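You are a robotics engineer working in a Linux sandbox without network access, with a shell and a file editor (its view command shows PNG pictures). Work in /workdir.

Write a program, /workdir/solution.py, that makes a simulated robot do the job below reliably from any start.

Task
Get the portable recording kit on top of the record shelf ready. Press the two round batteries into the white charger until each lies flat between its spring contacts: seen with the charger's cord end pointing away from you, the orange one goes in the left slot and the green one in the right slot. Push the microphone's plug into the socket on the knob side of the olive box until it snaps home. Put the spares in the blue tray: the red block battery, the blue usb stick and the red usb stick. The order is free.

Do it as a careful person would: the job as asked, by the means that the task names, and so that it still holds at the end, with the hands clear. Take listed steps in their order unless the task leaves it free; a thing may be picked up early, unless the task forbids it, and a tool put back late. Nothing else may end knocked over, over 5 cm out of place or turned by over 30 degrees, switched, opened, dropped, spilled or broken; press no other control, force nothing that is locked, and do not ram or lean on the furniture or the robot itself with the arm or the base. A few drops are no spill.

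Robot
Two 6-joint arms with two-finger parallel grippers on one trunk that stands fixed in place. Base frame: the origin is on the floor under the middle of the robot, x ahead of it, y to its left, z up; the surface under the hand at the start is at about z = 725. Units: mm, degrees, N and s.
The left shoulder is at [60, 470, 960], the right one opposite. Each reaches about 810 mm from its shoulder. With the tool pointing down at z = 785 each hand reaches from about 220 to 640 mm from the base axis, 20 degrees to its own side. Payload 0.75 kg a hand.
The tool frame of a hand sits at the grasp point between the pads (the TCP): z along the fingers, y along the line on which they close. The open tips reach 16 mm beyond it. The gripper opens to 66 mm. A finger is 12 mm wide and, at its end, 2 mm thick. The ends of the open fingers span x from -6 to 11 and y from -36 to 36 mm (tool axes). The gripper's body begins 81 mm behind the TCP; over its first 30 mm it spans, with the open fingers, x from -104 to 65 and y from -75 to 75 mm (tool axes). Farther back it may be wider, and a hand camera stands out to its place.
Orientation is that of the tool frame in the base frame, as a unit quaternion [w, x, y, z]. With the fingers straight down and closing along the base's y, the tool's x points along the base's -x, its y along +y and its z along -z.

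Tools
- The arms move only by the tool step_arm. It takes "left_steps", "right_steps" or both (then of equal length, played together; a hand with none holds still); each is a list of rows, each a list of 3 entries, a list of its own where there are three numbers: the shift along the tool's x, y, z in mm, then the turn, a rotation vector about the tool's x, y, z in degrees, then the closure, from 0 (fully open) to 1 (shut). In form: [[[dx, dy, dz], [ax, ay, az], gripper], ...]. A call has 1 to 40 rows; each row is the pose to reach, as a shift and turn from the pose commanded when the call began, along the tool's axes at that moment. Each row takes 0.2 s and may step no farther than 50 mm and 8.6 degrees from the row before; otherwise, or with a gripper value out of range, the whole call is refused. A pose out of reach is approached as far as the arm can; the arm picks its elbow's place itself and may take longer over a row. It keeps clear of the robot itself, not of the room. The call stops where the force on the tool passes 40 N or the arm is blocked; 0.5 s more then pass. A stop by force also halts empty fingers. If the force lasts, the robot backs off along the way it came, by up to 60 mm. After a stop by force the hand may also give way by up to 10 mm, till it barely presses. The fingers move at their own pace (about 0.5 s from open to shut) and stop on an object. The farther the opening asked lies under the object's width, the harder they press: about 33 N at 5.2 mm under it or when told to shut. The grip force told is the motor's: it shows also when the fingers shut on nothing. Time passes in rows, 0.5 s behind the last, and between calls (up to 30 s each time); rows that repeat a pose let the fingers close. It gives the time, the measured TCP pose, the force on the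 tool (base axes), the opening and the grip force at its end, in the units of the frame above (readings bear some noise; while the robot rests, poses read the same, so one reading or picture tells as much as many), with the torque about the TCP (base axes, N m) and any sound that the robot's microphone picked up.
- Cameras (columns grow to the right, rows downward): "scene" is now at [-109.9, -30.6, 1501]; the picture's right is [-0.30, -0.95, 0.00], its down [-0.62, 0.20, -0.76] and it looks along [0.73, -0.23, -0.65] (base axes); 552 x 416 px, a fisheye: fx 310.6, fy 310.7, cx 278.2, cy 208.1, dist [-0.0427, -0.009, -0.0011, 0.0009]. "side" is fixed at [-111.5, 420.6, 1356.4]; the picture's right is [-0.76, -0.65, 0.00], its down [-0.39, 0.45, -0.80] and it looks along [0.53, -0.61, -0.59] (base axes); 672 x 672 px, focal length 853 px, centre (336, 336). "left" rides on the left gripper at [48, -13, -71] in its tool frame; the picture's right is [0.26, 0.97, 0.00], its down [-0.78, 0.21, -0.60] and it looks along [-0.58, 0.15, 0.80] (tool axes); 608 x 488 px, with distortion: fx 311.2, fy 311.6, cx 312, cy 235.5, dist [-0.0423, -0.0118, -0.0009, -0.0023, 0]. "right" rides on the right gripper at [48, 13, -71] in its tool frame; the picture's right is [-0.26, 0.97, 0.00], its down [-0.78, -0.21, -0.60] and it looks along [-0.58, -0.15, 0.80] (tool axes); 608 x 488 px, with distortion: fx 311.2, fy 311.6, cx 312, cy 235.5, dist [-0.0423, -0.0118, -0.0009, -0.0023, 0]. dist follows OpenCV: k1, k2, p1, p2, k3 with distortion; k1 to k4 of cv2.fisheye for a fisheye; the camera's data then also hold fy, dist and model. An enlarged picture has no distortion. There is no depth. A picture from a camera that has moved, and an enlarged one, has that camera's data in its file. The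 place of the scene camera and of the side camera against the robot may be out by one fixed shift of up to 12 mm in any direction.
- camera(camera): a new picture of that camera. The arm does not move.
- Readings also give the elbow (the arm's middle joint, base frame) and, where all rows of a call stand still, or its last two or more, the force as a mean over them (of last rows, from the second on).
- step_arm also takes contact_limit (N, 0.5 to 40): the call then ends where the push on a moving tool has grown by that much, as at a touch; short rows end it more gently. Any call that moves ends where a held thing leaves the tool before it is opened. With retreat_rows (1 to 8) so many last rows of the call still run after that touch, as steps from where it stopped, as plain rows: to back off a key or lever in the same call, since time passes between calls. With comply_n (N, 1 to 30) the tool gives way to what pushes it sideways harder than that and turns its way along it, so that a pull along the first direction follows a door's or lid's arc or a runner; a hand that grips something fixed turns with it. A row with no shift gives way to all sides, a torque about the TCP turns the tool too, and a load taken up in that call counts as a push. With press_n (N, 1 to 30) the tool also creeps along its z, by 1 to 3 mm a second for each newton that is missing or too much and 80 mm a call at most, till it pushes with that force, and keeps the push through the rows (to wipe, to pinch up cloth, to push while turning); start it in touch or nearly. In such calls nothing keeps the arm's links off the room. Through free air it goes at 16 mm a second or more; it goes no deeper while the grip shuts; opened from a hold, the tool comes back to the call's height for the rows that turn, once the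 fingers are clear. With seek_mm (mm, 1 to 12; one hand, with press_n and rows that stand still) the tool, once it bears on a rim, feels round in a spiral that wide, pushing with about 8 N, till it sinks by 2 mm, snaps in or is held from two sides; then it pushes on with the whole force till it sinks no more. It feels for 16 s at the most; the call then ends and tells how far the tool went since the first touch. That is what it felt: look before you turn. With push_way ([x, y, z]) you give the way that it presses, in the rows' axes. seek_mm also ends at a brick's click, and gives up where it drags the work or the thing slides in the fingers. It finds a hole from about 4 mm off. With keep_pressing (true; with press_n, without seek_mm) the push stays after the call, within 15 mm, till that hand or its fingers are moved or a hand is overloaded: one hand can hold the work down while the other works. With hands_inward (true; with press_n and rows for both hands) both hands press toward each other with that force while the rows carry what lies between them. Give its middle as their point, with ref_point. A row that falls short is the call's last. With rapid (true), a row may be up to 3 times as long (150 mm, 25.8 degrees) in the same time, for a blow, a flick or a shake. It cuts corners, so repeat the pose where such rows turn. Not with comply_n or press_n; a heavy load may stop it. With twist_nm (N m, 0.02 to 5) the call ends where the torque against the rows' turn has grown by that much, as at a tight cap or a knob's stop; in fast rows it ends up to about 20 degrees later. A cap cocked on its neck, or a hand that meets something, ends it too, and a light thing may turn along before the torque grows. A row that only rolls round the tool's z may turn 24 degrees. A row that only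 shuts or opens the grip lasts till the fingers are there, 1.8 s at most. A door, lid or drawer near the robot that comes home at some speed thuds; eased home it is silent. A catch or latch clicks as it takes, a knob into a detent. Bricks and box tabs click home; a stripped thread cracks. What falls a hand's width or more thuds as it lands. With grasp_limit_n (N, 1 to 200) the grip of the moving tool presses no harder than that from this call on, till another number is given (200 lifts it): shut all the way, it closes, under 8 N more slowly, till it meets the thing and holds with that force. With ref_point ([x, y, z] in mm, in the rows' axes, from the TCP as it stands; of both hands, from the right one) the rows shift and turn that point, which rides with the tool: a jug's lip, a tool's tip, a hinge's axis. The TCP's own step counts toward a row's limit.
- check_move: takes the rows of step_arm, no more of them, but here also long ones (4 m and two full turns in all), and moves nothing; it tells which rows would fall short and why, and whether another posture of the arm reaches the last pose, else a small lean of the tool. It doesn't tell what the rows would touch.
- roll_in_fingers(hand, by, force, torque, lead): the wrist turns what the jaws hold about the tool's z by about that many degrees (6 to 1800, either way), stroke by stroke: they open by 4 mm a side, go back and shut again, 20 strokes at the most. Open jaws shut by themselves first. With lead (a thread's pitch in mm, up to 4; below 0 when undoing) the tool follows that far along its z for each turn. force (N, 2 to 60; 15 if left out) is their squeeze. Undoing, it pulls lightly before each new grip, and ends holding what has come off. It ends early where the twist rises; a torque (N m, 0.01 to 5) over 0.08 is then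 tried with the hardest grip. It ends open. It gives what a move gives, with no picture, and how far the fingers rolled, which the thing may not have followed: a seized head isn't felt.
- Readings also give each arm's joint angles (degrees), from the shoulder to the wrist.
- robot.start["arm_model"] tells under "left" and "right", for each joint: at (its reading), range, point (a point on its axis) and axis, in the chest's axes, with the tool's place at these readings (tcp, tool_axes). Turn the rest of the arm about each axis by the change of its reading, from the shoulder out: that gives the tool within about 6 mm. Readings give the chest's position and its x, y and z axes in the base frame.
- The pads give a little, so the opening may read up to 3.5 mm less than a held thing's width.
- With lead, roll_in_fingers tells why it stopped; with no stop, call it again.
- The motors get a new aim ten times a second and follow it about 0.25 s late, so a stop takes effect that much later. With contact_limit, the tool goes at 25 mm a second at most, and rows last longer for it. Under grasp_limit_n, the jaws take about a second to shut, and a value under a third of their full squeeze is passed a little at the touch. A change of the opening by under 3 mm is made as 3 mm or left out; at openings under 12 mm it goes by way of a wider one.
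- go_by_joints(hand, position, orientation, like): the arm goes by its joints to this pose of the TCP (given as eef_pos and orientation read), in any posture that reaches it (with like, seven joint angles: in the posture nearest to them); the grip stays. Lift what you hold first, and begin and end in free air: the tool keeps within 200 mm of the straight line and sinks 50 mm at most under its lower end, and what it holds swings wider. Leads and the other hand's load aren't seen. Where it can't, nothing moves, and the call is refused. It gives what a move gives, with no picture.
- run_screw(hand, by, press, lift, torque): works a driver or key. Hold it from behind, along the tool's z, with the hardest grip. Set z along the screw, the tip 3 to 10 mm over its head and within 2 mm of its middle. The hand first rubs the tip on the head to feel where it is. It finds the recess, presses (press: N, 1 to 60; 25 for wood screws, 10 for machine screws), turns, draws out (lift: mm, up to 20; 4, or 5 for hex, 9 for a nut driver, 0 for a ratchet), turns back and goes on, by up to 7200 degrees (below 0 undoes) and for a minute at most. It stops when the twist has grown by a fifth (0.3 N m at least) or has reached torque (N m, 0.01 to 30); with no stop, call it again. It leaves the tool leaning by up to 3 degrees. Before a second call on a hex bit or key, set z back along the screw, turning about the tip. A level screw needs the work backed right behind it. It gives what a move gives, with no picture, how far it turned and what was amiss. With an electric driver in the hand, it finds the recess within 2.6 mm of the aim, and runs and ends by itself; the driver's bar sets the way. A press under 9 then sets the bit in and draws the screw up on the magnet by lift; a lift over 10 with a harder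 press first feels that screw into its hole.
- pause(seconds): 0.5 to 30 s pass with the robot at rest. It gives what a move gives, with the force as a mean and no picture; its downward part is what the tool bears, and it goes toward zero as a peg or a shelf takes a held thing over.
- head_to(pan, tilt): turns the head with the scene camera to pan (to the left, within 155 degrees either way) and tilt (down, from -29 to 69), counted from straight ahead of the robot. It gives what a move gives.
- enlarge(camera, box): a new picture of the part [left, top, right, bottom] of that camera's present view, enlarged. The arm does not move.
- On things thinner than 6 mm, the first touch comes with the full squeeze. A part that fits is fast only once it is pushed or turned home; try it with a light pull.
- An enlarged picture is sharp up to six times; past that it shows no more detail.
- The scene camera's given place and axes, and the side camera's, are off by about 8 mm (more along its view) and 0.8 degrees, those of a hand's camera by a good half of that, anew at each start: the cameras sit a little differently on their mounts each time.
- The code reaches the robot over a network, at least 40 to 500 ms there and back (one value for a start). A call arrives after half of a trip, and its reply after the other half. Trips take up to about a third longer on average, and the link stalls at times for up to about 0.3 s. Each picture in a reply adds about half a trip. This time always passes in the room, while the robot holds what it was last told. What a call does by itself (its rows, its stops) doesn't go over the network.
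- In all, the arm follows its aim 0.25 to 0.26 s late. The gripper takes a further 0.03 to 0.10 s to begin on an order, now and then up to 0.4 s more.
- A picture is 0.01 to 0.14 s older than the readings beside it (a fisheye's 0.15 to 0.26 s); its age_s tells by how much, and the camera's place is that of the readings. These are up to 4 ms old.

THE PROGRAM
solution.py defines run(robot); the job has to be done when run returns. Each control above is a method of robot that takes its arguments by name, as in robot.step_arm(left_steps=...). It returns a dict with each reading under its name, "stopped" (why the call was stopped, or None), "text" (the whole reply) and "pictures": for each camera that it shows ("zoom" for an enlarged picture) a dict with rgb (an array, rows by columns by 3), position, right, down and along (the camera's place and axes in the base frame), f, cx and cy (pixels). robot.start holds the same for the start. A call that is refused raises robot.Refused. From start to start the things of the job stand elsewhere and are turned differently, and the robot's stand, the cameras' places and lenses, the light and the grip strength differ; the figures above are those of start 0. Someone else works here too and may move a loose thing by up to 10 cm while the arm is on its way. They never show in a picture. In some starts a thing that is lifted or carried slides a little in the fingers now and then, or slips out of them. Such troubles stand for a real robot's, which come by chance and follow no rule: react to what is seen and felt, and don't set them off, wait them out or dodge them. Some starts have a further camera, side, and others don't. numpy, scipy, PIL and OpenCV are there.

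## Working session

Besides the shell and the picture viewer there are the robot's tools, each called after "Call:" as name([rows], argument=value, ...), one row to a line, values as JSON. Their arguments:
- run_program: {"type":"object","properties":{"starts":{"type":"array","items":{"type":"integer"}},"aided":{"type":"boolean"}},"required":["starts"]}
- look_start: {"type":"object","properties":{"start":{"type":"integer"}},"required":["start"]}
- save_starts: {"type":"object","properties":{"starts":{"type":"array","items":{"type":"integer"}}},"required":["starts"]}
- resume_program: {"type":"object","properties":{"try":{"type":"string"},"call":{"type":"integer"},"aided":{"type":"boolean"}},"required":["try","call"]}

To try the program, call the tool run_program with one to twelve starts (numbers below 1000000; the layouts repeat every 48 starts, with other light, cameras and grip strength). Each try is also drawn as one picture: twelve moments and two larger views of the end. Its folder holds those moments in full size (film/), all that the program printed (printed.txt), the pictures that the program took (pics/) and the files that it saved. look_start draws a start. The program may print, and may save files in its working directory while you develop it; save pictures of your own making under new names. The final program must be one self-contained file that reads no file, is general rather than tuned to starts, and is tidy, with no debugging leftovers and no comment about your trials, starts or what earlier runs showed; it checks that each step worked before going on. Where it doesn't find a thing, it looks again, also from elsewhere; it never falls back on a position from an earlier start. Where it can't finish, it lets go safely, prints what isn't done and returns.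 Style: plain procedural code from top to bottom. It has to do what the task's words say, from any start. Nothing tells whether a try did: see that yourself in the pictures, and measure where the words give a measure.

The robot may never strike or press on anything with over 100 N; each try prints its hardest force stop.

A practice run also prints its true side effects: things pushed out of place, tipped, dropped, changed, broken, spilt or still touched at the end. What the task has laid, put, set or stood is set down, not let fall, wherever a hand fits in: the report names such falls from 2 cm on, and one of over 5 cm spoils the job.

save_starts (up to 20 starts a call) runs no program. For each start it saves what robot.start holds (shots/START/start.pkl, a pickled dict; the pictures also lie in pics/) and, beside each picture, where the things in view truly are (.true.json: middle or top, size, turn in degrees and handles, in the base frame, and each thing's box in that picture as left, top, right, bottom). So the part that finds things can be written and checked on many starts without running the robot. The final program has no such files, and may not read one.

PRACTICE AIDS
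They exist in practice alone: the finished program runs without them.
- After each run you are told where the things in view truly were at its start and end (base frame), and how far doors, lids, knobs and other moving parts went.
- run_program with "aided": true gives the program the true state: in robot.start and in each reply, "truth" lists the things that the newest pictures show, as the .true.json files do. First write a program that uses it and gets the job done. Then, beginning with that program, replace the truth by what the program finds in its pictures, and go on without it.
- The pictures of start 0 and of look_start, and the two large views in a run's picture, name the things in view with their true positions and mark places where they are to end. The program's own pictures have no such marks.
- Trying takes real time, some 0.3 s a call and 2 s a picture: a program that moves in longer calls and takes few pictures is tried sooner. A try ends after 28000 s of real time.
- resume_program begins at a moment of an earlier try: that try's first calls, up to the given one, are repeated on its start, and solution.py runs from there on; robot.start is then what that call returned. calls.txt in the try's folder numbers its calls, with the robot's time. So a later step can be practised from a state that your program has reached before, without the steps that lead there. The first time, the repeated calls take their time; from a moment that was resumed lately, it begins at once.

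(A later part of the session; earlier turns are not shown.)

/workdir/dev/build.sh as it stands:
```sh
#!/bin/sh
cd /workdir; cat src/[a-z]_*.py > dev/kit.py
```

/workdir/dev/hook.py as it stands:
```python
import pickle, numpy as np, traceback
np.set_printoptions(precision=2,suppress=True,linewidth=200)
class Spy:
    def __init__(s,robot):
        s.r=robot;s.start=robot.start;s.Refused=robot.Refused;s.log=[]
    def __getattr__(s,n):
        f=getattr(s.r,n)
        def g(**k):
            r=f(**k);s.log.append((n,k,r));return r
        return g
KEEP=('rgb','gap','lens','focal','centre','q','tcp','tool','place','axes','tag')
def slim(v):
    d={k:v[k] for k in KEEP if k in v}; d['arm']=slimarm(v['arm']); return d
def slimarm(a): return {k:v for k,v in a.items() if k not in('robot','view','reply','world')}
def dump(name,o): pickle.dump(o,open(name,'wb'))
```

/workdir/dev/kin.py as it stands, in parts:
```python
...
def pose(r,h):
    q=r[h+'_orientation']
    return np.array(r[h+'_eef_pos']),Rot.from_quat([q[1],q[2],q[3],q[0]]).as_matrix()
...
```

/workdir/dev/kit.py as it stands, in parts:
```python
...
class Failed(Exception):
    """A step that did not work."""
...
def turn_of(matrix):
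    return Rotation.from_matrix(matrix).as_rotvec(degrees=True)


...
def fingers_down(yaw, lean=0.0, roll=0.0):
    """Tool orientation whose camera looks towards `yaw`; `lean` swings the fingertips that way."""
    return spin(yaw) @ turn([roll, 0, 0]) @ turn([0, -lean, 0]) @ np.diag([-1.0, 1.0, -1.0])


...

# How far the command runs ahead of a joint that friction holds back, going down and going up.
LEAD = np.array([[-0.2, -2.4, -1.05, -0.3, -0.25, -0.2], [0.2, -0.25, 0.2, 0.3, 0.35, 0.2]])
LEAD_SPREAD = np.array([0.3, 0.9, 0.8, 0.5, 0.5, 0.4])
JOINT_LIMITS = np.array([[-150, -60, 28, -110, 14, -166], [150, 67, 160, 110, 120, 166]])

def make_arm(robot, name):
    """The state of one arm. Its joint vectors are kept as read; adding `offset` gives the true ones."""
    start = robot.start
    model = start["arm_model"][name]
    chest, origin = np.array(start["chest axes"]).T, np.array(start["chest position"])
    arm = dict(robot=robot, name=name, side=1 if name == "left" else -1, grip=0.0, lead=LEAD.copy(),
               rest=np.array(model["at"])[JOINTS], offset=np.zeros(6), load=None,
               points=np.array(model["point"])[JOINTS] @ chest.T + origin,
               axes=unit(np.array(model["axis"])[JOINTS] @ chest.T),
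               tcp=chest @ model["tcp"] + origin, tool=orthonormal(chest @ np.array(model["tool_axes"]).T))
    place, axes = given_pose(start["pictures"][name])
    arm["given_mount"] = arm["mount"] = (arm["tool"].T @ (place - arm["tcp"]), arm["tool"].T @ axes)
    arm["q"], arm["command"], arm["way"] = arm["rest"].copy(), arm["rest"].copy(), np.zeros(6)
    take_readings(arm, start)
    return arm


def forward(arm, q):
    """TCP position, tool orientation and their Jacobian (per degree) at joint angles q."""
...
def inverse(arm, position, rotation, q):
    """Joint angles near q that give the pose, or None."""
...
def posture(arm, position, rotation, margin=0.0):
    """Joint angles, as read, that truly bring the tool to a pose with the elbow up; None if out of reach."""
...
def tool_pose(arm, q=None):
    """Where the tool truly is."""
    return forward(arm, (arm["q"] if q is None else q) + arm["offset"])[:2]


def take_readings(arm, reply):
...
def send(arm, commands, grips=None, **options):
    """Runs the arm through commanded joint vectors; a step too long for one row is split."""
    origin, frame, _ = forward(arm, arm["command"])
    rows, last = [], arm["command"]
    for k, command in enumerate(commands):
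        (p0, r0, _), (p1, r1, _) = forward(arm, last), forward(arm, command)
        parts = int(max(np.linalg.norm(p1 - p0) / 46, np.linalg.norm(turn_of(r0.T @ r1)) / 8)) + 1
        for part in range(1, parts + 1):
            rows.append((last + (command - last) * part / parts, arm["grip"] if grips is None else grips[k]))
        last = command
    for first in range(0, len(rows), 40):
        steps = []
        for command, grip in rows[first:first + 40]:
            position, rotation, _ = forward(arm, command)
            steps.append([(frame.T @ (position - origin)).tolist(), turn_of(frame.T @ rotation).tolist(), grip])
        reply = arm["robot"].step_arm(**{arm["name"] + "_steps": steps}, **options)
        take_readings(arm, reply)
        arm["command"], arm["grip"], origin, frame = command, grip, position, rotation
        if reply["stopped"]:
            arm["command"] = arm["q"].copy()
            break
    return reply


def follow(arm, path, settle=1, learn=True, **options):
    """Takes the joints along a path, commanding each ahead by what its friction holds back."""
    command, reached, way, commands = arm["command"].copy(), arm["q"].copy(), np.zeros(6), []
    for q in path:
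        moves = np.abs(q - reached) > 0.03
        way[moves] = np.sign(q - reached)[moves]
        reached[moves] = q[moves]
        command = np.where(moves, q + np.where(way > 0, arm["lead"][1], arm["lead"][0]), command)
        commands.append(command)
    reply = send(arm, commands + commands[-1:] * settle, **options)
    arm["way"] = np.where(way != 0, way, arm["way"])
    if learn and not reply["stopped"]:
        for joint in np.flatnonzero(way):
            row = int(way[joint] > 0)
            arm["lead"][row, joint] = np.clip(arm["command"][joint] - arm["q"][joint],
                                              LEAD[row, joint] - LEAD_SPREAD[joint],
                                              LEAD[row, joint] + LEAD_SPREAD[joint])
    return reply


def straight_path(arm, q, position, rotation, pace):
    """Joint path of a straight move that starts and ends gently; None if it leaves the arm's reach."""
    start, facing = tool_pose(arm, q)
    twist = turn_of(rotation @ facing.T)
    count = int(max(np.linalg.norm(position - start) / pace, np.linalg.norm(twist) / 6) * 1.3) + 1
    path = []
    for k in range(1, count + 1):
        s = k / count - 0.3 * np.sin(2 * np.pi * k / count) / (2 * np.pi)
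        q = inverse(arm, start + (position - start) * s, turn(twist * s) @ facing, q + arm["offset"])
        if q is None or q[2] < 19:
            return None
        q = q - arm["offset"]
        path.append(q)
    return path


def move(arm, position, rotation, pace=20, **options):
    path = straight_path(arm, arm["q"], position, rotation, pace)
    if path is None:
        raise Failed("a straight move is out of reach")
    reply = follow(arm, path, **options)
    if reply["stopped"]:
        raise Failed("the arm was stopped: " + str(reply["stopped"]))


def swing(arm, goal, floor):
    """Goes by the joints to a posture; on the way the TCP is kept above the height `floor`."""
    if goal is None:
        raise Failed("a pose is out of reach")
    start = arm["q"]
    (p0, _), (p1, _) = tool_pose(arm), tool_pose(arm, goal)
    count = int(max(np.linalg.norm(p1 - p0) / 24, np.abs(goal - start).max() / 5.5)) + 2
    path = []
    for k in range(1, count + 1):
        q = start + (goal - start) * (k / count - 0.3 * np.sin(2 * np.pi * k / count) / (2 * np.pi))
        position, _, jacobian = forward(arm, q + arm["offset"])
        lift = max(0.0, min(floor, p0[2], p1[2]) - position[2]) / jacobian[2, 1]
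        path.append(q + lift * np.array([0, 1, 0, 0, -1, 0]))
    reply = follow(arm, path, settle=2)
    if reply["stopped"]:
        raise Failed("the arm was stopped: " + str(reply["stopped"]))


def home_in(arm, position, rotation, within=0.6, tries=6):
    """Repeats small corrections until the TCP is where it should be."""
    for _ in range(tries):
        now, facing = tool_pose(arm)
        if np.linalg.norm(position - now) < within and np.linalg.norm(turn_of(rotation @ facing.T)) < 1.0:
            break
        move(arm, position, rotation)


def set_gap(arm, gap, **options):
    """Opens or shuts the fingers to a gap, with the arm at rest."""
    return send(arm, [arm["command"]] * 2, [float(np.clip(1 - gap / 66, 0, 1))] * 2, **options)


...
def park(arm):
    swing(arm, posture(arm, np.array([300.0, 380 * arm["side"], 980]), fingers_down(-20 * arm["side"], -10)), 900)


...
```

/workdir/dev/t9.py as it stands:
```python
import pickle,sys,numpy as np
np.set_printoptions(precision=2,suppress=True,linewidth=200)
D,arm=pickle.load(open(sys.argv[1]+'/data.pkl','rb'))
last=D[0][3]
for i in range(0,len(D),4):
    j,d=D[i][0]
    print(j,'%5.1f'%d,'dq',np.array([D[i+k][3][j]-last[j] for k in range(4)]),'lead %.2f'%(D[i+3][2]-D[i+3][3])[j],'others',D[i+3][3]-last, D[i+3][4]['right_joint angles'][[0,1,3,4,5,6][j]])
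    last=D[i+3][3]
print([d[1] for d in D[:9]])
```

```bash
cd /workdir; python3 dev/t9.py $(ls -d runs/*|tail -1)
```

```text
1  -4.0 dq [ 0.   -0.04 -0.09 -0.18] lead -1.88 others [-0.05 -0.18 -0.06 -0.02  0.02  0.  ] 35.9
1   3.5 dq [1.15 1.2  1.19 1.27] lead 0.34 others [-0.12  1.27  0.05  0.03  0.08 -0.2 ] 37.2
1   0.1 dq [0.02 0.03 0.02 0.08] lead 0.37 others [-0.01  0.08  0.11 -0.    0.01 -0.  ] 37.3
1   0.1 dq [0.02 0.03 0.04 0.13] lead 0.34 others [-0.01  0.13  0.11 -0.   -0.1   0.  ] 37.4
1   0.2 dq [0.02 0.02 0.01 0.08] lead 0.46 others [-0.04  0.08  0.09  0.09 -0.31 -0.3 ] 37.5
1   0.4 dq [0.3  0.35 0.4  0.45] lead 0.41 others [-0.07  0.45 -0.05  0.1   0.12  0.2 ] 37.9
1   1.0 dq [0.88 1.1  1.16 1.19] lead 0.22 others [ 0.05  1.19 -0.24 -0.31  0.17  0.1 ] 39.1
1  -0.5 dq [0.02 0.04 0.07 0.09] lead -0.37 others [ 0.02  0.09 -0.3  -0.09  0.4  -0.  ] 39.2
1  -0.5 dq [-0.02 -0.06 -0.09 -0.1 ] lead -0.77 others [-0.05 -0.1   0.35  0.11 -0.26  0.1 ] 39.1
1  -0.5 dq [-0.   -0.03 -0.04 -0.09] lead -1.18 others [-0.05 -0.09 -0.08 -0.01  0.13  0.  ] 39.0
1  -0.5 dq [-0.02 -0.04 -0.09 -0.19] lead -1.48 others [ 0.06 -0.19  0.13 -0.11 -0.08 -0.2 ] 38.8
1  -0.5 dq [-0.12 -0.22 -0.29 -0.36] lead -1.63 others [ 0.   -0.36  0.12  0.   -0.27  0.2 ] 38.5
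1  -0.5 dq [-0.31 -0.33 -0.38 -0.49] lead -1.64 others [ 0.   -0.49  0.03  0.01 -0.06  0.  ] 38.0
1  -0.2 dq [-0.05 -0.08 -0.1  -0.19] lead -1.65 others [ 0.02 -0.19 -0.15  0.    0.24 -0.  ] 37.8
1  -0.2 dq [ 0.   -0.05 -0.09 -0.17] lead -1.68 others [-0.07 -0.17 -0.12  0.11 -0.13 -0.1 ] 37.6
1   2.0 dq [-0.03  0.03  0.04  0.07] lead 0.24 others [ 0.01  0.07  0.11  0.   -0.18  0.1 ] 37.7
1   0.3 dq [0.2  0.22 0.22 0.32] lead 0.22 others [-0.01  0.32 -0.1  -0.    0.09  0.  ] 38.0
1   0.3 dq [0.17 0.18 0.19 0.26] lead 0.27 others [-0.04  0.26  0.01  0.09  0.02 -0.1 ] 38.3
2   3.0 dq [3.02 3.19 3.22 3.32] lead -0.12 others [-0.01  0.05  3.32 -0.01 -0.21 -0.2 ] 78.3
2  -3.0 dq [-2.6  -2.64 -2.7  -2.74] lead -0.39 others [ 0.02  0.08 -2.74  0.01  0.08  0.  ] 75.6
2  -0.1 dq [-0.02 -0.08 -0.1  -0.21] lead -0.27 others [ 0.01  0.06 -0.21  0.01  0.01 -0.  ] 75.4
2  -0.1 dq [-0.1  -0.17 -0.24 -0.36] lead -0.01 others [ 0.01  0.07 -0.36 -0.    0.2   0.  ] 75.0
2  -0.2 dq [-0.29 -0.31 -0.4  -0.53] lead 0.32 others [ 0.02  0.1  -0.53  0.01  0.38  0.1 ] 74.5
2  -0.4 dq [-0.07 -0.05 -0.12 -0.18] lead 0.10 others [ 0.06  0.01 -0.18 -0.31 -0.29  0.5 ] 74.3
2   0.3 dq [-0.01 -0.01  0.   -0.01] lead 0.41 others [ 0.01  0.06 -0.01  0.    0.01 -0.  ] 74.3
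2   0.3 dq [0.6  0.69 0.72 0.79] lead -0.08 others [ 0.03 -0.01  0.79  0.01 -0.5  -0.  ] 75.1
2   0.3 dq [0.   0.01 0.08 0.13] lead 0.09 others [ 0.05 -0.    0.13 -0.02  0.02  0.1 ] 75.2
2   0.3 dq [0.27 0.29 0.35 0.43] lead -0.04 others [-0.03 -0.01  0.43  0.32  0.13 -0.2 ] 75.6
2   0.3 dq [0.26 0.34 0.35 0.39] lead -0.13 others [-0.02 -0.02  0.39 -0.01 -0.    0.  ] 76.0
2   0.3 dq [0.01 0.08 0.1  0.18] lead -0.01 others [-0.01  0.01  0.18 -0.   -0.02  0.  ] 76.2
2   0.1 dq [0.01 0.04 0.05 0.06] lead 0.03 others [-0.03  0.01  0.06 -0.    0.07  0.  ] 76.3
2   0.1 dq [0.1  0.12 0.13 0.17] lead -0.04 others [-0.   -0.01  0.17 -0.01  0.02 -0.  ] 76.4
2  -1.0 dq [-0.91 -0.98 -1.04 -1.13] lead 0.09 others [-0.03  0.01 -1.13 -0.    0.4   0.  ] 75.3
2  -0.2 dq [-0.03 -0.12 -0.14 -0.22] lead 0.11 others [-0.01  0.02 -0.22 -0.1   0.08  0.  ] 75.1
2  -0.2 dq [-0.2  -0.28 -0.3  -0.36] lead 0.27 others [ 0.02  0.04 -0.36 -0.1   0.02 -0.  ] 74.7
0  -2.0 dq [-1.76 -1.83 -1.83 -1.86] lead -0.12 others [-1.86 -0.04  0.47  0.22 -0.41 -0.2 ] 41.2
0   2.0 dq [1.8  1.81 1.82 1.83] lead 0.04 others [ 1.83  0.03  0.15  0.   -0.17  0.1 ] 43.0
0   0.1 dq [-0.    0.02  0.03  0.07] lead 0.07 others [ 0.07  0.02 -0.23 -0.11  0.27  0.1 ] 43.1
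0   0.1 dq [0.01 0.01 0.02 0.03] lead 0.15 others [ 0.03 -0.01 -0.09  0.01  0.01  0.1 ] 43.1
0   0.1 dq [0.01 0.02 0.02 0.03] lead 0.22 others [ 0.03 -0.01  0.1   0.28 -0.   -0.6 ] 43.2
0  -0.1 dq [0.01 0.01 0.01 0.01] lead 0.11 others [ 0.01  0.   -0.01  0.   -0.01 -0.1 ] 43.2
0  -0.1 dq [-0.01 -0.03 -0.03 -0.05] lead 0.06 others [-0.05  0.06 -0.19  0.01  0.12 -0.  ] 43.1
0  -0.1 dq [ 0.    0.   -0.02 -0.03] lead -0.01 others [-0.03  0.01 -0.04 -0.31 -0.04  0.5 ] 43.1
0  -0.1 dq [-0.01 -0.04 -0.05 -0.07] lead -0.04 others [-0.07 -0.03  0.1   0.01 -0.09 -0.2 ] 43.0
0  -0.1 dq [-0.04 -0.05 -0.06 -0.1 ] lead -0.04 others [-0.1  -0.04  0.11 -0.    0.09 -0.1 ] 42.9
0  -0.1 dq [-0.15 -0.16 -0.17 -0.19] lead 0.05 others [-0.19  0.    0.04  0.1  -0.07 -0.  ] 42.7
4  -3.0 dq [-2.73 -2.81 -2.82 -2.85] lead -0.26 others [ 0.04  0.    0.04 -0.21 -2.85  0.4 ] 52.3
4   3.0 dq [2.45 2.54 2.56 2.55] lead 0.19 others [ 0.   -0.04  0.15  0.2   2.55 -0.4 ] 54.8
4   0.1 dq [ 0.01  0.02 -0.   -0.  ] lead 0.29 others [-0.02 -0.05  0.12  0.09 -0.   -0.1 ] 54.8
4   0.1 dq [0.38 0.5  0.51 0.52] lead -0.13 others [-0.01  0.03 -0.31 -0.07  0.52  0.1 ] 55.3
4   0.1 dq [0.07 0.07 0.1  0.09] lead -0.12 others [-0.    0.01 -0.11 -0.    0.09  0.  ] 55.4
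4  -0.2 dq [0.28 0.29 0.31 0.27] lead -0.59 others [-0.03  0.06 -0.41 -0.01  0.27  0.1 ] 55.7
4  -0.2 dq [-0.7  -0.69 -0.71 -0.78] lead -0.01 others [ 0.07 -0.01  0.33 -0.21 -0.78  0.2 ] 54.9
4  -0.2 dq [ 0.   -0.   -0.   -0.01] lead -0.20 others [-0.    0.05 -0.04  0.   -0.01  0.1 ] 54.9
4  -0.2 dq [-0.   -0.02  0.01 -0.02] lead -0.39 others [ 0.   -0.   -0.13  0.1  -0.02 -0.1 ] 54.9
4  -0.1 dq [ 0.02 -0.    0.03  0.04] lead -0.53 others [-0.05  0.03 -0.23  0.11  0.04 -0.  ] 54.9
4  -0.1 dq [-0.4  -0.42 -0.42 -0.47] lead -0.16 others [ 0.04  0.03  0.13 -0.11 -0.47  0.  ] 54.5
3  -3.0 dq [-2.9  -2.99 -3.   -3.  ] lead -0.06 others [ 0.02 -0.02  0.26 -3.   -0.15 -0.  ] 13.2
3   3.0 dq [2.4  2.41 2.41 2.41] lead 0.53 others [ 0.03  0.01 -0.14  2.41  0.17  0.  ] 15.6
3   0.1 dq [0.5 0.5 0.5 0.5] lead 0.13 others [ 0.01  0.05 -0.18  0.5   0.13  0.1 ] 16.1
3   0.1 dq [-0.   -0.    0.09  0.09] lead 0.14 others [-0.04 -0.02 -0.02  0.09 -0.01  0.  ] 16.2
3   0.1 dq [ 0.  0. -0. -0.] lead 0.24 others [ 0.01  0.03 -0.08 -0.    0.11 -0.  ] 16.2
3  -0.2 dq [-0.  0.  0. -0.] lead 0.04 others [-0.03 -0.01  0.08 -0.   -0.02 -0.1 ] 16.2
3  -0.2 dq [ 0.   -0.    0.02  0.02] lead -0.17 others [-0.03  0.    0.01  0.02  0.01 -0.  ] 16.2
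3  -0.2 dq [-0.    0.   -0.   -0.01] lead -0.36 others [-0.03  0.    0.11 -0.01 -0.1  -0.1 ] 16.2
3  -0.2 dq [-0.4 -0.4 -0.4 -0.5] lead -0.07 others [ 0.   -0.02 -0.04 -0.5   0.08  0.2 ] 15.7
3  -0.1 dq [ 0. -0.  0.  0.] lead -0.17 others [ 0.01 -0.    0.12  0.    0.01 -0.  ] 15.7
3  -0.1 dq [-0.1 -0.1 -0.1 -0.1] lead -0.17 others [ 0.01 -0.03  0.13 -0.1  -0.2   0.  ] 15.6
[9.8, 11.0, 12.3, 15.0, 15.9, 17.1, 18.3, 21.1, 22.0]
```

```bash
cd /workdir; cat > dev/t10.py <<'E'
import pickle,sys,numpy as np
from kit import *
np.set_printoptions(precision=2,suppress=True,linewidth=200)
D,arm=pickle.load(open(sys.argv[1]+'/data.pkl','rb'))
for i in range(4*18,len(D),4):
    j,d=D[i][0]
    c=D[i+3][2];q=D[i+3][3];r=D[i+3][4]
    p,R,_=forward(arm,c);p1,R1,_=forward(arm,q)
    print(j,'%5.1f'%d,'lead',c-q,'perr',np.array(r['right_eef_pos'])-p,turn_of(R1@R.T),r['right_wrist_force'])
print(D[-4][4]['text'])
E
python3 dev/t10.py runs/006_start0
```

```text
2   3.0 lead [ 0.11  0.22 -0.12 -0.15  0.2   0.39] perr [ 0.89 -0.18  1.57] [ 0.29 -0.24  0.15] [2.8, 1.8, 2.5]
2  -3.0 lead [ 0.09  0.14 -0.39 -0.16  0.11  0.39] perr [-0.6  -1.28 -0.56] [0.   0.07 0.18] [-4.0, -5.1, 1.5]
2  -0.1 lead [ 0.08  0.09 -0.27 -0.16  0.11  0.39] perr [-0.4  -0.85 -0.42] [0.04 0.04 0.2 ] [-7.0, -6.7, 0.2]
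2  -0.1 lead [ 0.07  0.01 -0.01 -0.16 -0.1   0.39] perr [-0.09 -0.32  0.13] [0.05 0.05 0.26] [-8.7, -8.5, -0.7]
2  -0.2 lead [ 0.06 -0.08  0.32 -0.17 -0.47  0.29] perr [-0.08  0.24  0.82] [0.   0.21 0.27] [-7.5, -7.5, 0.1]
2  -0.4 lead [-0.   -0.1   0.1   0.15 -0.19 -0.21] perr [-0.05 -0.42 -0.61] [-0.2   0.12 -0.09] [-2.7, -3.7, 1.0]
2   0.3 lead [-0.01 -0.16  0.41  0.14 -0.19 -0.21] perr [0.93 0.68 0.56] [-0.04 -0.05 -0.08] [-1.1, -0.4, 1.5]
2   0.3 lead [-0.04 -0.15 -0.08  0.13  0.31 -0.21] perr [ 0.21  0.08 -1.77] [-0.07 -0.09 -0.18] [5.9, 4.2, 0.6]
2   0.3 lead [-0.09 -0.15  0.09  0.15  0.29 -0.31] perr [ 0.49  0.89 -0.81] [ 0.03 -0.18 -0.22] [4.6, 3.7, 0.7]
2   0.3 lead [-0.07 -0.14 -0.04 -0.17  0.16 -0.11] perr [-0.81  0.71 -1.26] [ 0.08  0.15 -0.15] [2.4, 2.7, -0.1]
2   0.3 lead [-0.04 -0.12 -0.13 -0.16  0.17 -0.11] perr [-0.91  0.23 -1.52] [ 0.03  0.19 -0.17] [2.8, 2.8, -0.5]
2   0.3 lead [-0.03 -0.13 -0.01 -0.16  0.18 -0.11] perr [-0.31  0.66 -0.99] [ 0.12  0.09 -0.19] [4.1, 3.2, 1.2]
2   0.1 lead [-0.01 -0.14  0.03 -0.16  0.11 -0.11] perr [-0.1   0.53 -0.95] [ 0.09  0.12 -0.19] [-1.8, -1.0, 0.3]
2   0.1 lead [-0.01 -0.13 -0.04 -0.15  0.1  -0.11] perr [-0.4   0.21 -1.31] [ 0.04  0.17 -0.19] [1.2, 1.8, -0.5]
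2  -1.0 lead [ 0.02 -0.14  0.09 -0.15 -0.31 -0.11] perr [-0.81 -0.34 -0.86] [-0.11  0.4  -0.11] [-6.6, -6.1, -1.5]
2  -0.2 lead [ 0.03 -0.16  0.11 -0.05 -0.39 -0.11] perr [-0.7  -0.68 -1.06] [-0.22  0.4  -0.06] [-3.8, -3.6, 0.8]
2  -0.2 lead [ 0.02 -0.2   0.27  0.05 -0.41 -0.11] perr [-0.19 -0.32 -0.67] [-0.22  0.26  0.  ] [-3.2, -2.6, -0.2]
0  -2.0 lead [-0.12 -0.15 -0.2  -0.16  0.    0.09] perr [-2.16  0.28 -2.37] [-0.12  0.33  0.14] [4.2, 5.0, 1.4]
0   2.0 lead [ 0.04 -0.18 -0.34 -0.17  0.18 -0.01] perr [-1.19 -1.12 -3.37] [-0.14  0.35 -0.16] [-0.7, -0.5, -0.1]
0   0.1 lead [ 0.07 -0.2  -0.11 -0.06 -0.09 -0.11] perr [-0.58 -1.17 -2.57] [-0.22  0.37 -0.18] [-4.5, -4.4, -0.5]
0   0.1 lead [ 0.15 -0.19 -0.02 -0.07 -0.1  -0.21] perr [ 0.24 -1.31 -1.97] [-0.16  0.34 -0.35] [-3.5, -3.7, -1.4]
0   0.1 lead [ 0.22 -0.18 -0.12 -0.35 -0.1   0.39] perr [-0.04 -1.56 -2.17] [-0.03  0.39  0.04] [2.4, 0.9, 1.0]
0  -0.1 lead [ 0.11 -0.18 -0.11 -0.35 -0.1   0.49] perr [-0.76 -0.81 -2.17] [-0.02  0.36  0.24] [-2.1, 0.3, 0.1]
0  -0.1 lead [ 0.06 -0.24  0.08 -0.36 -0.22  0.49] perr [-0.88 -0.07 -1.67] [0.01 0.36 0.31] [-4.1, -2.2, -0.6]
0  -0.1 lead [-0.01 -0.25  0.13 -0.06 -0.18 -0.01] perr [-0.49 -0.02 -1.77] [-0.15  0.27  0.02] [-0.4, 0.8, 0.7]
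0  -0.1 lead [-0.04 -0.23  0.03 -0.07 -0.09  0.19] perr [-0.91  0.03 -1.97] [-0.14  0.2   0.21] [0.3, 1.1, 0.4]
0  -0.1 lead [-0.04 -0.18 -0.08 -0.07 -0.18  0.29] perr [-1.52 -0.42 -2.27] [-0.24  0.29  0.34] [1.9, 1.7, 0.0]
0  -0.1 lead [ 0.05 -0.18 -0.12 -0.17 -0.11  0.29] perr [-1.03 -0.87 -2.37] [-0.16  0.32  0.19] [1.8, 1.7, -0.2]
4  -3.0 lead [ 0.01 -0.19 -0.16  0.05 -0.26 -0.11] perr [-1.41 -1.46 -3.  ] [-0.41  0.47 -0.03] [3.5, 2.2, -0.6]
4   3.0 lead [ 0.01 -0.15 -0.31 -0.15  0.19  0.29] perr [-1.13 -0.77 -2.87] [-0.1   0.19  0.16] [5.6, 4.3, -0.5]
4   0.1 lead [ 0.03 -0.1  -0.43 -0.24  0.29  0.39] perr [-1.25 -0.88 -3.01] [-0.03  0.19  0.17] [2.7, 2.5, -1.0]
4   0.1 lead [ 0.04 -0.14 -0.12 -0.17 -0.13  0.29] perr [-1.16 -0.79 -1.85] [-0.13  0.3   0.2 ] [-6.4, -6.4, -0.4]
4   0.1 lead [ 0.04 -0.15 -0.02 -0.17 -0.12  0.29] perr [-0.67 -0.4  -1.39] [-0.06  0.23  0.19] [-3.7, -3.2, -1.2]
4  -0.2 lead [ 0.08 -0.21  0.39 -0.16 -0.59  0.19] perr [-0.15 -0.08 -0.11] [-0.1   0.36  0.19] [-7.2, -5.6, 0.5]
4  -0.2 lead [ 0.   -0.2   0.06  0.05 -0.01 -0.01] perr [-0.02 -0.26 -1.63] [-0.14  0.08  0.01] [4.8, 5.1, 0.3]
4  -0.2 lead [ 0.   -0.25  0.1   0.05 -0.2  -0.11] perr [-0.49 -0.54 -1.96] [-0.25  0.28 -0.04] [-1.3, -1.8, 0.3]
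4  -0.2 lead [-0.   -0.25  0.22 -0.06 -0.39 -0.01] perr [-0.66 -0.11 -1.29] [-0.2   0.36  0.07] [-0.9, -0.1, 0.6]
4  -0.1 lead [ 0.05 -0.28  0.45 -0.16 -0.53 -0.01] perr [-0.15  0.3  -0.35] [-0.07  0.39  0.01] [-7.6, -7.1, 0.8]
4  -0.1 lead [ 0.01 -0.31  0.33 -0.05 -0.16 -0.01] perr [ 0.46  0.61 -1.22] [-0.04  0.14 -0.  ] [6.3, 3.7, 0.7]
3  -3.0 lead [-0.01 -0.29  0.07 -0.06 -0.01 -0.01] perr [-0.39  0.02 -2.35] [-0.11  0.2  -0.02] [5.3, 4.1, 1.2]
3   3.0 lead [-0.04 -0.3   0.21  0.53 -0.18 -0.01] perr [ 0.46 -0.79 -2.22] [-0.52 -0.13  0.29] [-4.6, -2.9, -0.8]
3   0.1 lead [-0.05 -0.35  0.39  0.13 -0.31 -0.11] perr [-0.07  0.39 -1.49] [-0.24  0.17  0.08] [-4.9, -3.8, -0.3]
3   0.1 lead [-0.01 -0.33  0.41  0.14 -0.3  -0.11] perr [ 0.39  0.27 -1.17] [-0.21  0.12  0.04] [-2.4, -2.3, 0.5]
3   0.1 lead [-0.02 -0.36  0.49  0.24 -0.4  -0.11] perr [ 0.45  0.15 -1.14] [-0.3   0.1   0.12] [-1.2, -0.9, -0.5]
3  -0.2 lead [ 0.   -0.35  0.42  0.04 -0.39 -0.01] perr [ 0.13  0.19 -1.29] [-0.21  0.23  0.1 ] [1.0, 2.0, -0.5]
3  -0.2 lead [ 0.03 -0.35  0.4  -0.17 -0.4  -0.01] perr [-0.2   0.43 -1.25] [-0.08  0.39 -0.01] [-2.2, -2.8, 0.3]
3  -0.2 lead [ 0.06 -0.36  0.29 -0.36 -0.31  0.09] perr [-0.42  0.37 -1.71] [ 0.03  0.48 -0.05] [2.8, 2.8, 1.2]
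3  -0.2 lead [ 0.06 -0.34  0.33 -0.07 -0.38 -0.11] perr [ 0.05 -0.19 -1.56] [-0.18  0.38 -0.1 ] [-1.5, -2.2, -0.3]
3  -0.1 lead [ 0.05 -0.33  0.22 -0.17 -0.4  -0.11] perr [-0.71 -0.37 -2.09] [-0.19  0.54 -0.13] [3.1, 3.7, 0.1]
3  -0.1 lead [ 0.04 -0.31  0.09 -0.17 -0.19 -0.11] perr [-0.67 -0.34 -2.52] [-0.15  0.45 -0.17] [4.2, 3.3, -0.5]
t: 420.9
left_eef_pos: [298.8, 382.0, 989.7]
left_orientation: [-0.063, 0.172, 0.983, 0.002]
left_wrist_force: [0.1, 1.3, 0.3]
left_moment: [0.01, 0.03, 0.0]
left_finger_gap: 65.9
left_gripper_force: 0.0
left_joint angles: [19.5, -13.1, 0.0, 118.2, 1.0, 82.2, -0.6]
left_elbow: [51.1, 473.1, 1266.0]
right_eef_pos: [436.2, -62.8, 845.8]
right_orientation: [0.113, -0.696, 0.701, 0.108]
right_wrist_force: [7.0, 4.4, 1.1]
right_moment: [-0.13, 0.37, 0.07]
right_finger_gap: 65.9
right_gripper_force: 0.0
right_joint angles: [42.7, 38.9, 0.0, 74.8, 15.6, 54.5, -54.6]
right_elbow: [232.1, -311.1, 1156.1]
right joints allow a turn about the tool's z of: [230.0, -120.0]
chest position: [0.1, -0.1, 959.8]
chest axes: [[1.0, 0.0, 0.0], [0.0, 1.0, 0.0], [0.0, 0.0, 1.0]]
head pan, tilt: [-17.5, 40.5]
```

```bash
cd /workdir; python3 - <<'E'
import re
s=open('src/b_arm.py').read()
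s=s.replace('''# How far the command runs ahead of a joint that friction holds back, going down and going up.
LEAD = np.array([[-0.2, -2.4, -1.05, -0.3, -0.25, -0.2], [0.2, -0.25, 0.2, 0.3, 0.35, 0.2]])
LEAD_SPREAD = np.array([0.3, 0.9, 0.8, 0.5, 0.5, 0.4])
''','''# Friction holds a joint still while its command stays within a band: the band's usual middle and its width.
BAND_MIDDLE = np.array([0.0, -1.3, -0.45, 0.0, 0.05, 0.0])
BAND_WIDTH = np.array([0.28, 2.0, 0.9, 0.4, 0.4, 0.4])
''')
s=s.replace("lead=LEAD.copy(),","band=BAND_MIDDLE.copy(),")
s=s.replace('''arm["q"], arm["command"], arm["way"] = arm["rest"].copy(), arm["rest"].copy(), np.zeros(6)''','''arm["command"], arm["adrift"] = arm["rest"].copy(), True''')
s=s.replace('''            arm["command"] = arm["q"].copy()
''','''            arm["command"], arm["band"], arm["adrift"] = arm["q"].copy(), BAND_MIDDLE.copy(), True
''')
a=s.index('def follow(');b=s.index('def straight_path')
s=s[:a]+'''def learn_bands(arm, way):
    """A joint that has just moved sits at the edge of its friction band; any other one lies within it."""
    lead = arm["command"] - arm["q"]
    band = np.where(way != 0, lead - way * BAND_WIDTH / 2,
                    np.clip(arm["band"], lead - BAND_WIDTH / 2, lead + BAND_WIDTH / 2))
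    arm["band"] = np.clip(band, BAND_MIDDLE - 1.2, BAND_MIDDLE + 1.2)


def follow(arm, path, settle=2, learn=True, **options):
    """Takes the joints along a path, commanding each ahead by what its friction holds back."""
    command, reached, way, commands = arm["command"].copy(), arm["q"].copy(), np.zeros(6), []
    for q in path:
        moves = np.abs(q - reached) > 0.05
        way[moves] = np.sign(q - reached)[moves]
        reached[moves] = q[moves]
        command = np.where(moves, q + arm["band"] + way * BAND_WIDTH / 2, command)
        commands.append(command)
    reply = send(arm, commands + commands[-1:] * settle, **options)
    if reply["stopped"]:
        raise Failed("the arm was stopped: " + str(reply["stopped"]))
    if learn:
        learn_bands(arm, way)


def nudge(arm, shift, point=np.zeros(3), rows=1, settle=2, learn=True):
    """Shifts a point of the tool by a few millimetres. The command doesn't turn: small turns come in jerks."""
    _, rotation, jacobian = forward(arm, arm["q"] + arm["offset"])
    at_point = jacobian[:3] + np.radians(np.cross(jacobian[3:].T, rotation @ point).T)
    origin, frame, jacobian = forward(arm, arm["command"])
    per_mm = np.linalg.inv(jacobian)[:, :3]
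    slack = arm["command"] - arm["q"] - arm["band"]
    slack = np.clip(slack, -BAND_WIDTH / 2, BAND_WIDTH / 2)
    commands, step, before = [], np.zeros(3), arm["q"].copy()
    for row in range(1, rows + 1):
        for _ in range(150):
            pull = slack + per_mm @ step
            miss = shift * row / rows - at_point @ (pull - np.clip(pull, -BAND_WIDTH / 2, BAND_WIDTH / 2))
            if np.linalg.norm(miss) < 0.1:
                break
            step = step + 0.4 * miss
        commands.append(inverse(arm, origin + step, frame, arm["command"]))
    if any(command is None for command in commands):
        raise Failed("a small move is out of reach")
    reply = send(arm, commands + commands[-1:] * settle)
    if reply["stopped"]:
        raise Failed("the arm was stopped: " + str(reply["stopped"]))
    if learn:
        moved = arm["q"] - before
        learn_bands(arm, np.sign(moved) * (np.abs(moved) > 0.15))


'''+s[b:]
s=s.replace('''    reply = follow(arm, path, **options)
    if reply["stopped"]:
        raise Failed("the arm was stopped: " + str(reply["stopped"]))
''','''    follow(arm, path, **options)


def anchor(arm):
    """Gives the arm an absolute command, so that the relative ones start from a known pose. In free air only."""
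    command = arm["q"] + BAND_MIDDLE
    position, rotation, _ = forward(arm, command)
    x, y, z, w = Rotation.from_matrix(rotation).as_quat()
    take_readings(arm, arm["robot"].go_by_joints(hand=arm["name"], position=position.tolist(),
                                                 orientation=[w, x, y, z], like=np.insert(command, 2, 0).tolist()))
    arm["command"], arm["band"], arm["adrift"] = command, BAND_MIDDLE.copy(), False
''')
s=s.replace('''    start = arm["q"]
    (p0, _)''','''    if arm["adrift"]:
        anchor(arm)
    start = arm["q"]
    (p0, _)''')
s=s.replace('''    reply = follow(arm, path, settle=2)
    if reply["stopped"]:
        raise Failed("the arm was stopped: " + str(reply["stopped"]))
''','''    follow(arm, path)
''')
a=s.index('def home_in(');b=s.index('def set_gap')
s=s[:a]+s[b:]
open('src/b_arm.py','w').write(s)
E
dev/build.sh
cat > solution.py <<'E'
import sys
sys.path.insert(0,'/workdir/dev')
from kit import *
from hook import *
def run(robot):
    robot=Spy(robot)
    arms=[make_arm(robot,n) for n in('left','right')]
    park(arms[0]);arm=arms[1]
    for p,R in(((430,-60,830),fingers_down(90,18)),((480,-10,830),fingers_down(90,22)),((400,-160,830),fingers_down(0,0)),((300,-100,830),fingers_down(-50,0)),((470,-110,830),fingers_down(0,10))):
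        p=np.array(p,float)
        swing(arm,posture(arm,p+[0,0,50],R),820)
        print('---',arm['q'])
        for dz in(20,10,6,3,0,0,0,0):
            t=p+[0,0,dz];q0=arm['q']
            if dz>=10: move(arm,t,R)
            else: nudge(arm,t-tool_pose(arm)[0])
            print(dz,tool_pose(arm)[0]-t,turn_of(tool_pose(arm)[1]@R.T),'dq',arm['q']-q0,'band',arm['band'])
        move(arm,p+[0,0,50],R)
E
```

```text
(no output)
```

Call:
run_program(starts=[0])

```text
start 0: the program ran to its end; ended at 91 s after 53 calls; force stops 0; side effects: none; picture: runs/007_start0/film.png
truly, at the start (base frame, mm): rechargeable battery middle [361.0, -87.0, 732.0], turned 101.0 degrees; first charger slot top [449.0, -57.0, 743.0], turned 90.0 degrees; rechargeable battery middle [301.0, -62.0, 732.0], turned 154.0 degrees; second charger slot top [411.0, -57.0, 743.0], turned 90.0 degrees; usb stick middle [351.0, 140.0, 729.0], turned 90.0 degrees; blue battery tray middle [451.0, 119.0, 732.0], turned -109.0 degrees; usb stick middle [571.0, 70.0, 729.0], turned 90.0 degrees; block battery middle [293.0, 178.0, 749.0], turned -24.0 degrees; microphone plug middle [358.0, -200.0, 731.0], turned 90.0 degrees; interface input socket middle [457.0, -164.0, 748.0], turned -90.0 degrees; battery charger middle [430.0, -50.0, 739.0], turned 180.0 degrees; interface gain knob middle [449.0, -200.0, 748.0], turned to 135.0 degrees (shut 0.0, open 270.0); interface volume knob middle [449.0, -280.0, 753.0], turned to 135.0 degrees (shut 0.0, open 270.0); olive audio interface middle [520.0, -230.0, 751.0], turned -90.0 degrees; microphone cord middle [419.0, -322.0, 742.0]; charger mains cord middle [542.0, -115.0, 729.0]
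truly, at the end (base frame, mm): rechargeable battery middle [361.0, -87.0, 732.0], turned 101.0 degrees; first charger slot top [449.0, -57.0, 743.0], turned 90.0 degrees; rechargeable battery middle [301.0, -62.0, 732.0], turned 154.0 degrees; second charger slot top [411.0, -57.0, 743.0], turned 90.0 degrees; usb stick middle [351.0, 140.0, 729.0], turned 90.0 degrees; blue battery tray middle [451.0, 119.0, 732.0], turned -109.0 degrees; usb stick middle [571.0, 70.0, 729.0], turned 90.0 degrees; block battery middle [293.0, 178.0, 749.0], turned -24.0 degrees; microphone plug middle [358.0, -200.0, 731.0], turned 90.0 degrees; interface input socket middle [457.0, -164.0, 748.0], turned -90.0 degrees; battery charger middle [430.0, -50.0, 739.0], turned 180.0 degrees; interface gain knob middle [449.0, -200.0, 748.0], turned to 135.0 degrees (shut 0.0, open 270.0); charger mains cord middle [542.0, -115.0, 729.0]; olive audio interface middle [520.0, -230.0, 751.0], turned -90.0 degrees; charger mains plug middle [594.0, -50.0, 736.0], turned 90.0 degrees; interface volume knob middle [449.0, -280.0, 753.0], turned to 135.0 degrees (shut 0.0, open 270.0)
truly, parts that move: interface gain knob turns from 0 (shut) to 270 (open) degrees: 135 at the start, 135 to 135 on the way, 135 at the end; interface volume knob turns from 0 (shut) to 270 (open) degrees: 135 at the start, 135 to 135 on the way, 135 at the end
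6 -0.37  0.2   0.12 -0.16]
0 [-1.24 -0.72 -1.45] [-0.13  0.22 -0.61] dq [ 0.08  0.03  0.27 -0.01 -0.03 -0.  ] band [-0.05 -1.36 -0.63  0.2   0.2  -0.16]
0 [0.89 1.3  2.06] [-0.23  0.33 -0.6 ] dq [ 0.01  0.22 -1.17  0.    1.11  0.  ] band [-0.08 -1.25 -0.36  0.2   0.08 -0.16]
0 [-1.3  -1.27 -1.85] [-0.42  0.56 -0.67] dq [-0.06  0.01  0.85  0.02 -0.57  0.  ] band [-0.08 -1.25 -0.74  0.2   0.25 -0.16]
--- [ 56.71  22.99  93.48   0.1   63.49 106.6 ]
20 [1.3  0.03 1.6 ] [ 0.16 -0.06 -0.01] dq [ 0.18  2.62  1.64 -0.01 -4.38  0.2 ] band [ 0.41 -1.07 -0.68  0.04  0.28  0.61]
10 [-1.97  0.41  1.07] [-0.22  0.21  0.05] dq [ 0.37  1.06  0.53  0.03 -1.13  0.3 ] band [ 0.2  -1.01 -0.54  0.01 -0.21  0.48]
6 [-0.02 -0.67 -0.72] [-0.4   0.3   0.08] dq [-0.28  0.72  0.05 -0.03 -0.57 -0.3 ] band [ 0.24 -1.11 -0.54  0.01 -0.31  0.66]
3 [1.35 2.13 1.03] [-0.47  0.36  0.02] dq [ 0.04  0.67 -0.89  0.02  0.32  0.1 ] band [ 0.24 -1.17 -0.19  0.01 -0.2   0.66]
0 [-0.88  0.   -0.79] [-0.51  0.38  0.01] dq [ 0.09  0.05  1.01 -0.   -1.02  0.1 ] band [ 0.24 -1.17 -0.28  0.01 -0.15  0.66]
0 [-0.57  0.5  -0.83] [-0.47  0.36  0.11] dq [ 0.    0.07 -0.12  0.    0.   -0.1 ] band [ 0.15 -1.17 -0.37  0.01  0.08  0.61]
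0 [-0.78  0.19 -0.41] [-0.63  0.47  0.12] dq [ 0.    0.01 -0.1   0.    0.29 -0.  ] band [ 0.05 -1.17 -0.43  0.01  0.13  0.51]
0 [0.3  0.2  0.48] [-0.63  0.46  0.1 ] dq [-0.12 -0.   -0.2  -0.01  0.2  -0.1 ] band [ 0.05 -1.17 -0.32  0.01  0.02  0.51]
--- [43.55 37.96 68.44 -7.18 66.65 45.7 ]
20 [-0.92  0.69  0.03] [-0.08 -0.1   0.05] dq [ 0.45  2.09  1.89 -0.72 -4.01  1.4 ] band [ 0.16 -1.18 -0.86 -0.07  0.21  0.35]
10 [-0.48  0.4  -0.54] [-0.17  0.12 -0.1 ] dq [-0.08  1.01  0.26  0.   -1.03  0.2 ] band [ 0.07 -1.36 -0.63 -0.02 -0.07  0.35]
6 [-0.08  0.81  0.39] [-0.11  0.1  -0.15] dq [-0.01  0.33  0.02 -0.   -0.4   0.1 ] band [ 0.   -1.4  -0.49 -0.02 -0.12  0.35]
3 [-0.17 -0.02  0.59] [-0.08  0.12 -0.16] dq [-0.07  0.1   0.39  0.01 -0.5  -0.  ] band [-0.01 -1.33 -0.53 -0.02 -0.15  0.35]
0 [-0.04  0.13  1.14] [-0.06  0.11 -0.13] dq [-0.01  0.23  0.08 -0.   -0.33 -0.  ] band [-0.02 -1.24 -0.48 -0.02 -0.27  0.35]
0 [-0.09 -0.38 -0.43] [-0.06  0.12 -0.12] dq [-0.04  0.06  0.22 -0.01 -0.27  0.  ] band [-0.02 -1.22 -0.62 -0.02 -0.15  0.35]
0 [0.07 0.3  0.65] [-0.32  0.38 -0.39] dq [ 0.06  0.29 -0.8   0.02  0.91  0.2 ] band [-0.02 -1.12 -0.68 -0.02 -0.06 -0.01]
0 [-0.57 -0.15 -0.79] [-0.4   0.48 -0.37] dq [ 0.01  0.05  0.2   0.   -0.12 -0.  ] band [-0.05 -1.12 -0.75 -0.02 -0.09 -0.01]
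```

```bash
cd /workdir; head -28 runs/007_start0/printed.txt
```

```text
--- [ 43.42  36.03  72.53  14.9   59.41 -53.  ]
20 [-1.79 -1.21 -3.22] [-0.27  0.27  0.26] dq [-0.11  2.36  2.86  1.   -4.21 -1.8 ] band [-0.12 -1.46 -0.34  0.15  0.09  0.14]
10 [-0.88 -1.48 -0.42] [-0.35  0.46  0.11] dq [-0.11  0.8   0.01  0.2  -0.59 -0.2 ] band [-0.12 -1.53 -0.21  0.16 -0.57  0.16]
6 [1.55 0.5  0.81] [-0.23  0.32 -0.49] dq [ 0.03  0.63 -0.58 -0.09 -0.39  0.6 ] band [-0.12 -1.28 -0.57  0.16  0.69 -0.3 ]
3 [-1.17 -1.38 -0.57] [-0.58  0.61 -0.51] dq [ 0.08  0.02  0.81 -0.01 -0.4   0.  ] band [-0.07 -1.28 -0.6   0.17  0.19 -0.3 ]
0 [0.9  0.67 0.92] [-0.45  0.48 -0.51] dq [ 0.01  0.58 -0.74  0.01 -0.02  0.  ] band [-0.05 -1.3  -0.42  0.17  0.19 -0.3 ]
0 [-0.59 -0.36 -0.95] [-0.67  0.72 -0.49] dq [ 0.03  0.02  0.31  0.01 -0.   -0.  ] band [-0.05 -1.3  -0.57  0.17  0.24 -0.27]
0 [1.62 1.25 2.95] [-0.36  0.56 -0.31] dq [-0.09  0.01 -0.78  0.1   0.51 -0.2 ] band [-0.05 -1.3  -0.01  0.17 -0.11  0.04]
0 [-0.71 -1.16 -1.26] [-0.65  0.92 -0.47] dq [-0.02 -0.02  0.87  0.1  -0.41  0.  ] band [ 0.01 -1.3  -0.31  0.17 -0.07  0.04]
--- [ 42.52  51.28  45.    17.31  69.02 -51.4 ]
20 [ 0.33 -0.72 -0.21] [ 0.05 -0.01 -0.05] dq [-0.06  1.62  3.32  0.48 -4.4  -1.8 ] band [-0.06 -1.49 -0.49  0.08  0.26 -0.17]
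10 [-0.17 -0.63 -0.95] [-0.15  0.19  0.36] dq [ 0.01  0.96  0.18  0.21 -0.7  -0.7 ] band [ 0.01 -1.72 -0.2   0.01 -0.16  0.17]
6 [0.09 0.02 0.97] [-0.35  0.46  0.56] dq [-0.    0.71 -1.02  0.    0.68  0.  ] band [ 0.02 -1.59 -0.25  0.01 -0.16  0.17]
3 [0.39 0.42 0.5 ] [-0.45  0.57  0.57] dq [ 0.01  0.53 -0.38 -0.    0.   -0.  ] band [ 0.02 -1.61 -0.12  0.01 -0.16  0.17]
0 [1.07 0.71 3.38] [-0.33  0.41  0.48] dq [-0.01  0.01  0.04 -0.01 -0.26 -0.  ] band [ 0.05 -1.61  0.5   0.01 -0.61  0.17]
0 [-1.14 -1.13 -3.2 ] [-0.63  0.79  0.34] dq [ 0.02 -0.01  1.24  0.11 -0.76 -0.1 ] band [ 0.06 -1.61 -0.09  0.01 -0.31  0.16]
0 [ 0.18  0.21 -0.26] [-0.39  0.54  0.41] dq [-0.    0.07 -0.66 -0.    0.26 -0.  ] band [ 0.06 -1.61 -0.05  0.01 -0.26  0.16]
0 [ 0.35 -0.09  0.3 ] [-0.43  0.64  0.45] dq [-0.05  0.04 -0.21  0.01  0.28  0.  ] band [ 0.06 -1.61  0.07  0.01 -0.34  0.16]
--- [42.44 25.69 88.09  0.21 65.3  42.7 ]
20 [ 0.86 -0.15  1.15] [-0.14 -0.12  0.31] dq [-0.07  3.18  1.49 -0.39 -3.69 -0.6 ] band [ 0.06 -1.24 -0.53  0.09  0.14  0.23]
10 [ 0.46 -0.15  0.39] [-0.04 -0.09 -0.64] dq [-0.    0.93  0.72  0.1  -1.7   0.9 ] band [ 0.06 -1.22 -0.48  0.2   0.11 -0.46]
6 [-1.18  1.57  0.03] [-0.01 -0.02 -0.72] dq [ 0.26  0.43  0.21  0.09 -0.61  0.3 ] band [-0.16 -1.27 -0.4   0.2   0.04 -0.44]
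3 [ 0.14 -0.19 -0.56] [ 0.02  0.06 -0.68] dq [-0.31  0.34  0.19  0.1  -0.49 -0.4 ] band [-0.08 -1.34 -0.4   0.2   0.07 -0.16]
0 [ 0.44 -0.07 -0.01] [ 0.06  0.02 -0.69] dq [-0.01  0.26  0.08 -0.   -0.4   0.  ] band [-0.05 -1.36 -0.37  0.2   0.12 -0.16]
0 [-1.24 -0.72 -1.45] [-0.13  0.22 -0.61] dq [ 0.08  0.03  0.27 -0.01 -0.03 -0.  ] band [-0.05 -1.36 -0.63  0.2   0.2  -0.16]
0 [0.89 1.3  2.06] [-0.23  0.33 -0.6 ] dq [ 0.01  0.22 -1.17  0.    1.11  0.  ] band [-0.08 -1.25 -0.36  0.2   0.08 -0.16]
0 [-1.3  -1.27 -1.85] [-0.42  0.56 -0.67] dq [-0.06  0.01  0.85  0.02 -0.57  0.  ] band [-0.08 -1.25 -0.74  0.2   0.25 -0.16]
--- [ 56.71  22.99  93.48   0.1   63.49 106.6 ]
```

```bash
cd /workdir; cat > solution.py <<'E'
import sys
sys.path.insert(0,'/workdir/dev')
from kit import *
from hook import *
def run(robot):
    robot=Spy(robot)
    arms=[make_arm(robot,n) for n in('left','right')]
    park(arms[0]);arm=arms[1]
    rng=np.random.default_rng(0)
    D=[]
    swing(arm,posture(arm,np.array([480,-10,880.]),fingers_down(90,22)),820)
    move(arm,np.array([480,-10,840.]),fingers_down(90,22))
    c0=arm['command'].copy()
    seq=[.4,.4,.4,.4,.4,.4,-.4,-.4,-.4,-.4,-.4,-.4,1.2,-1.2,1.2,-1.2,1.5,-1.5,.2,.2,.2,.2,.2,.2,.2,.2,-1.6]
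    for mode in(0,1,2):
        for d in seq:
            c=arm['command'].copy()
            if mode<2:
                p,R,Jm=forward(arm,c)
                c1=c+np.array([0,0,d,0,0,0]);w=lambda c:forward(arm,c)[0]-forward(arm,c)[1][:,2]*199.7
                c=inverse(arm,p+w(c1)-w(c),R,c)
            else: c[2]+=d
            send(arm,[c]*(1 if mode==0 else 3))
            D.append((mode,d,arm['command'].copy(),arm['q'].copy(),arm['reply']))
    dump('data.pkl',(D,slimarm(arm)))
E
cat > dev/t10.py <<'E'
import pickle,sys,numpy as np
from kit import *
np.set_printoptions(precision=2,suppress=True,linewidth=200)
D,arm=pickle.load(open(sys.argv[1]+'/data.pkl','rb'))
l=D[0][3]
for m,d,c,q,r in D:
    F=r['right_wrist_force']
    print(m,'%5.1f'%d,'dq',(q-l)[[1,2,4]],'lead',(c-q)[[1,2,3,4]],'Fr %.0f Fz %.0f'%((F[0]+F[1])*.707,F[2]));l=q
E
```

```text
(no output)
```

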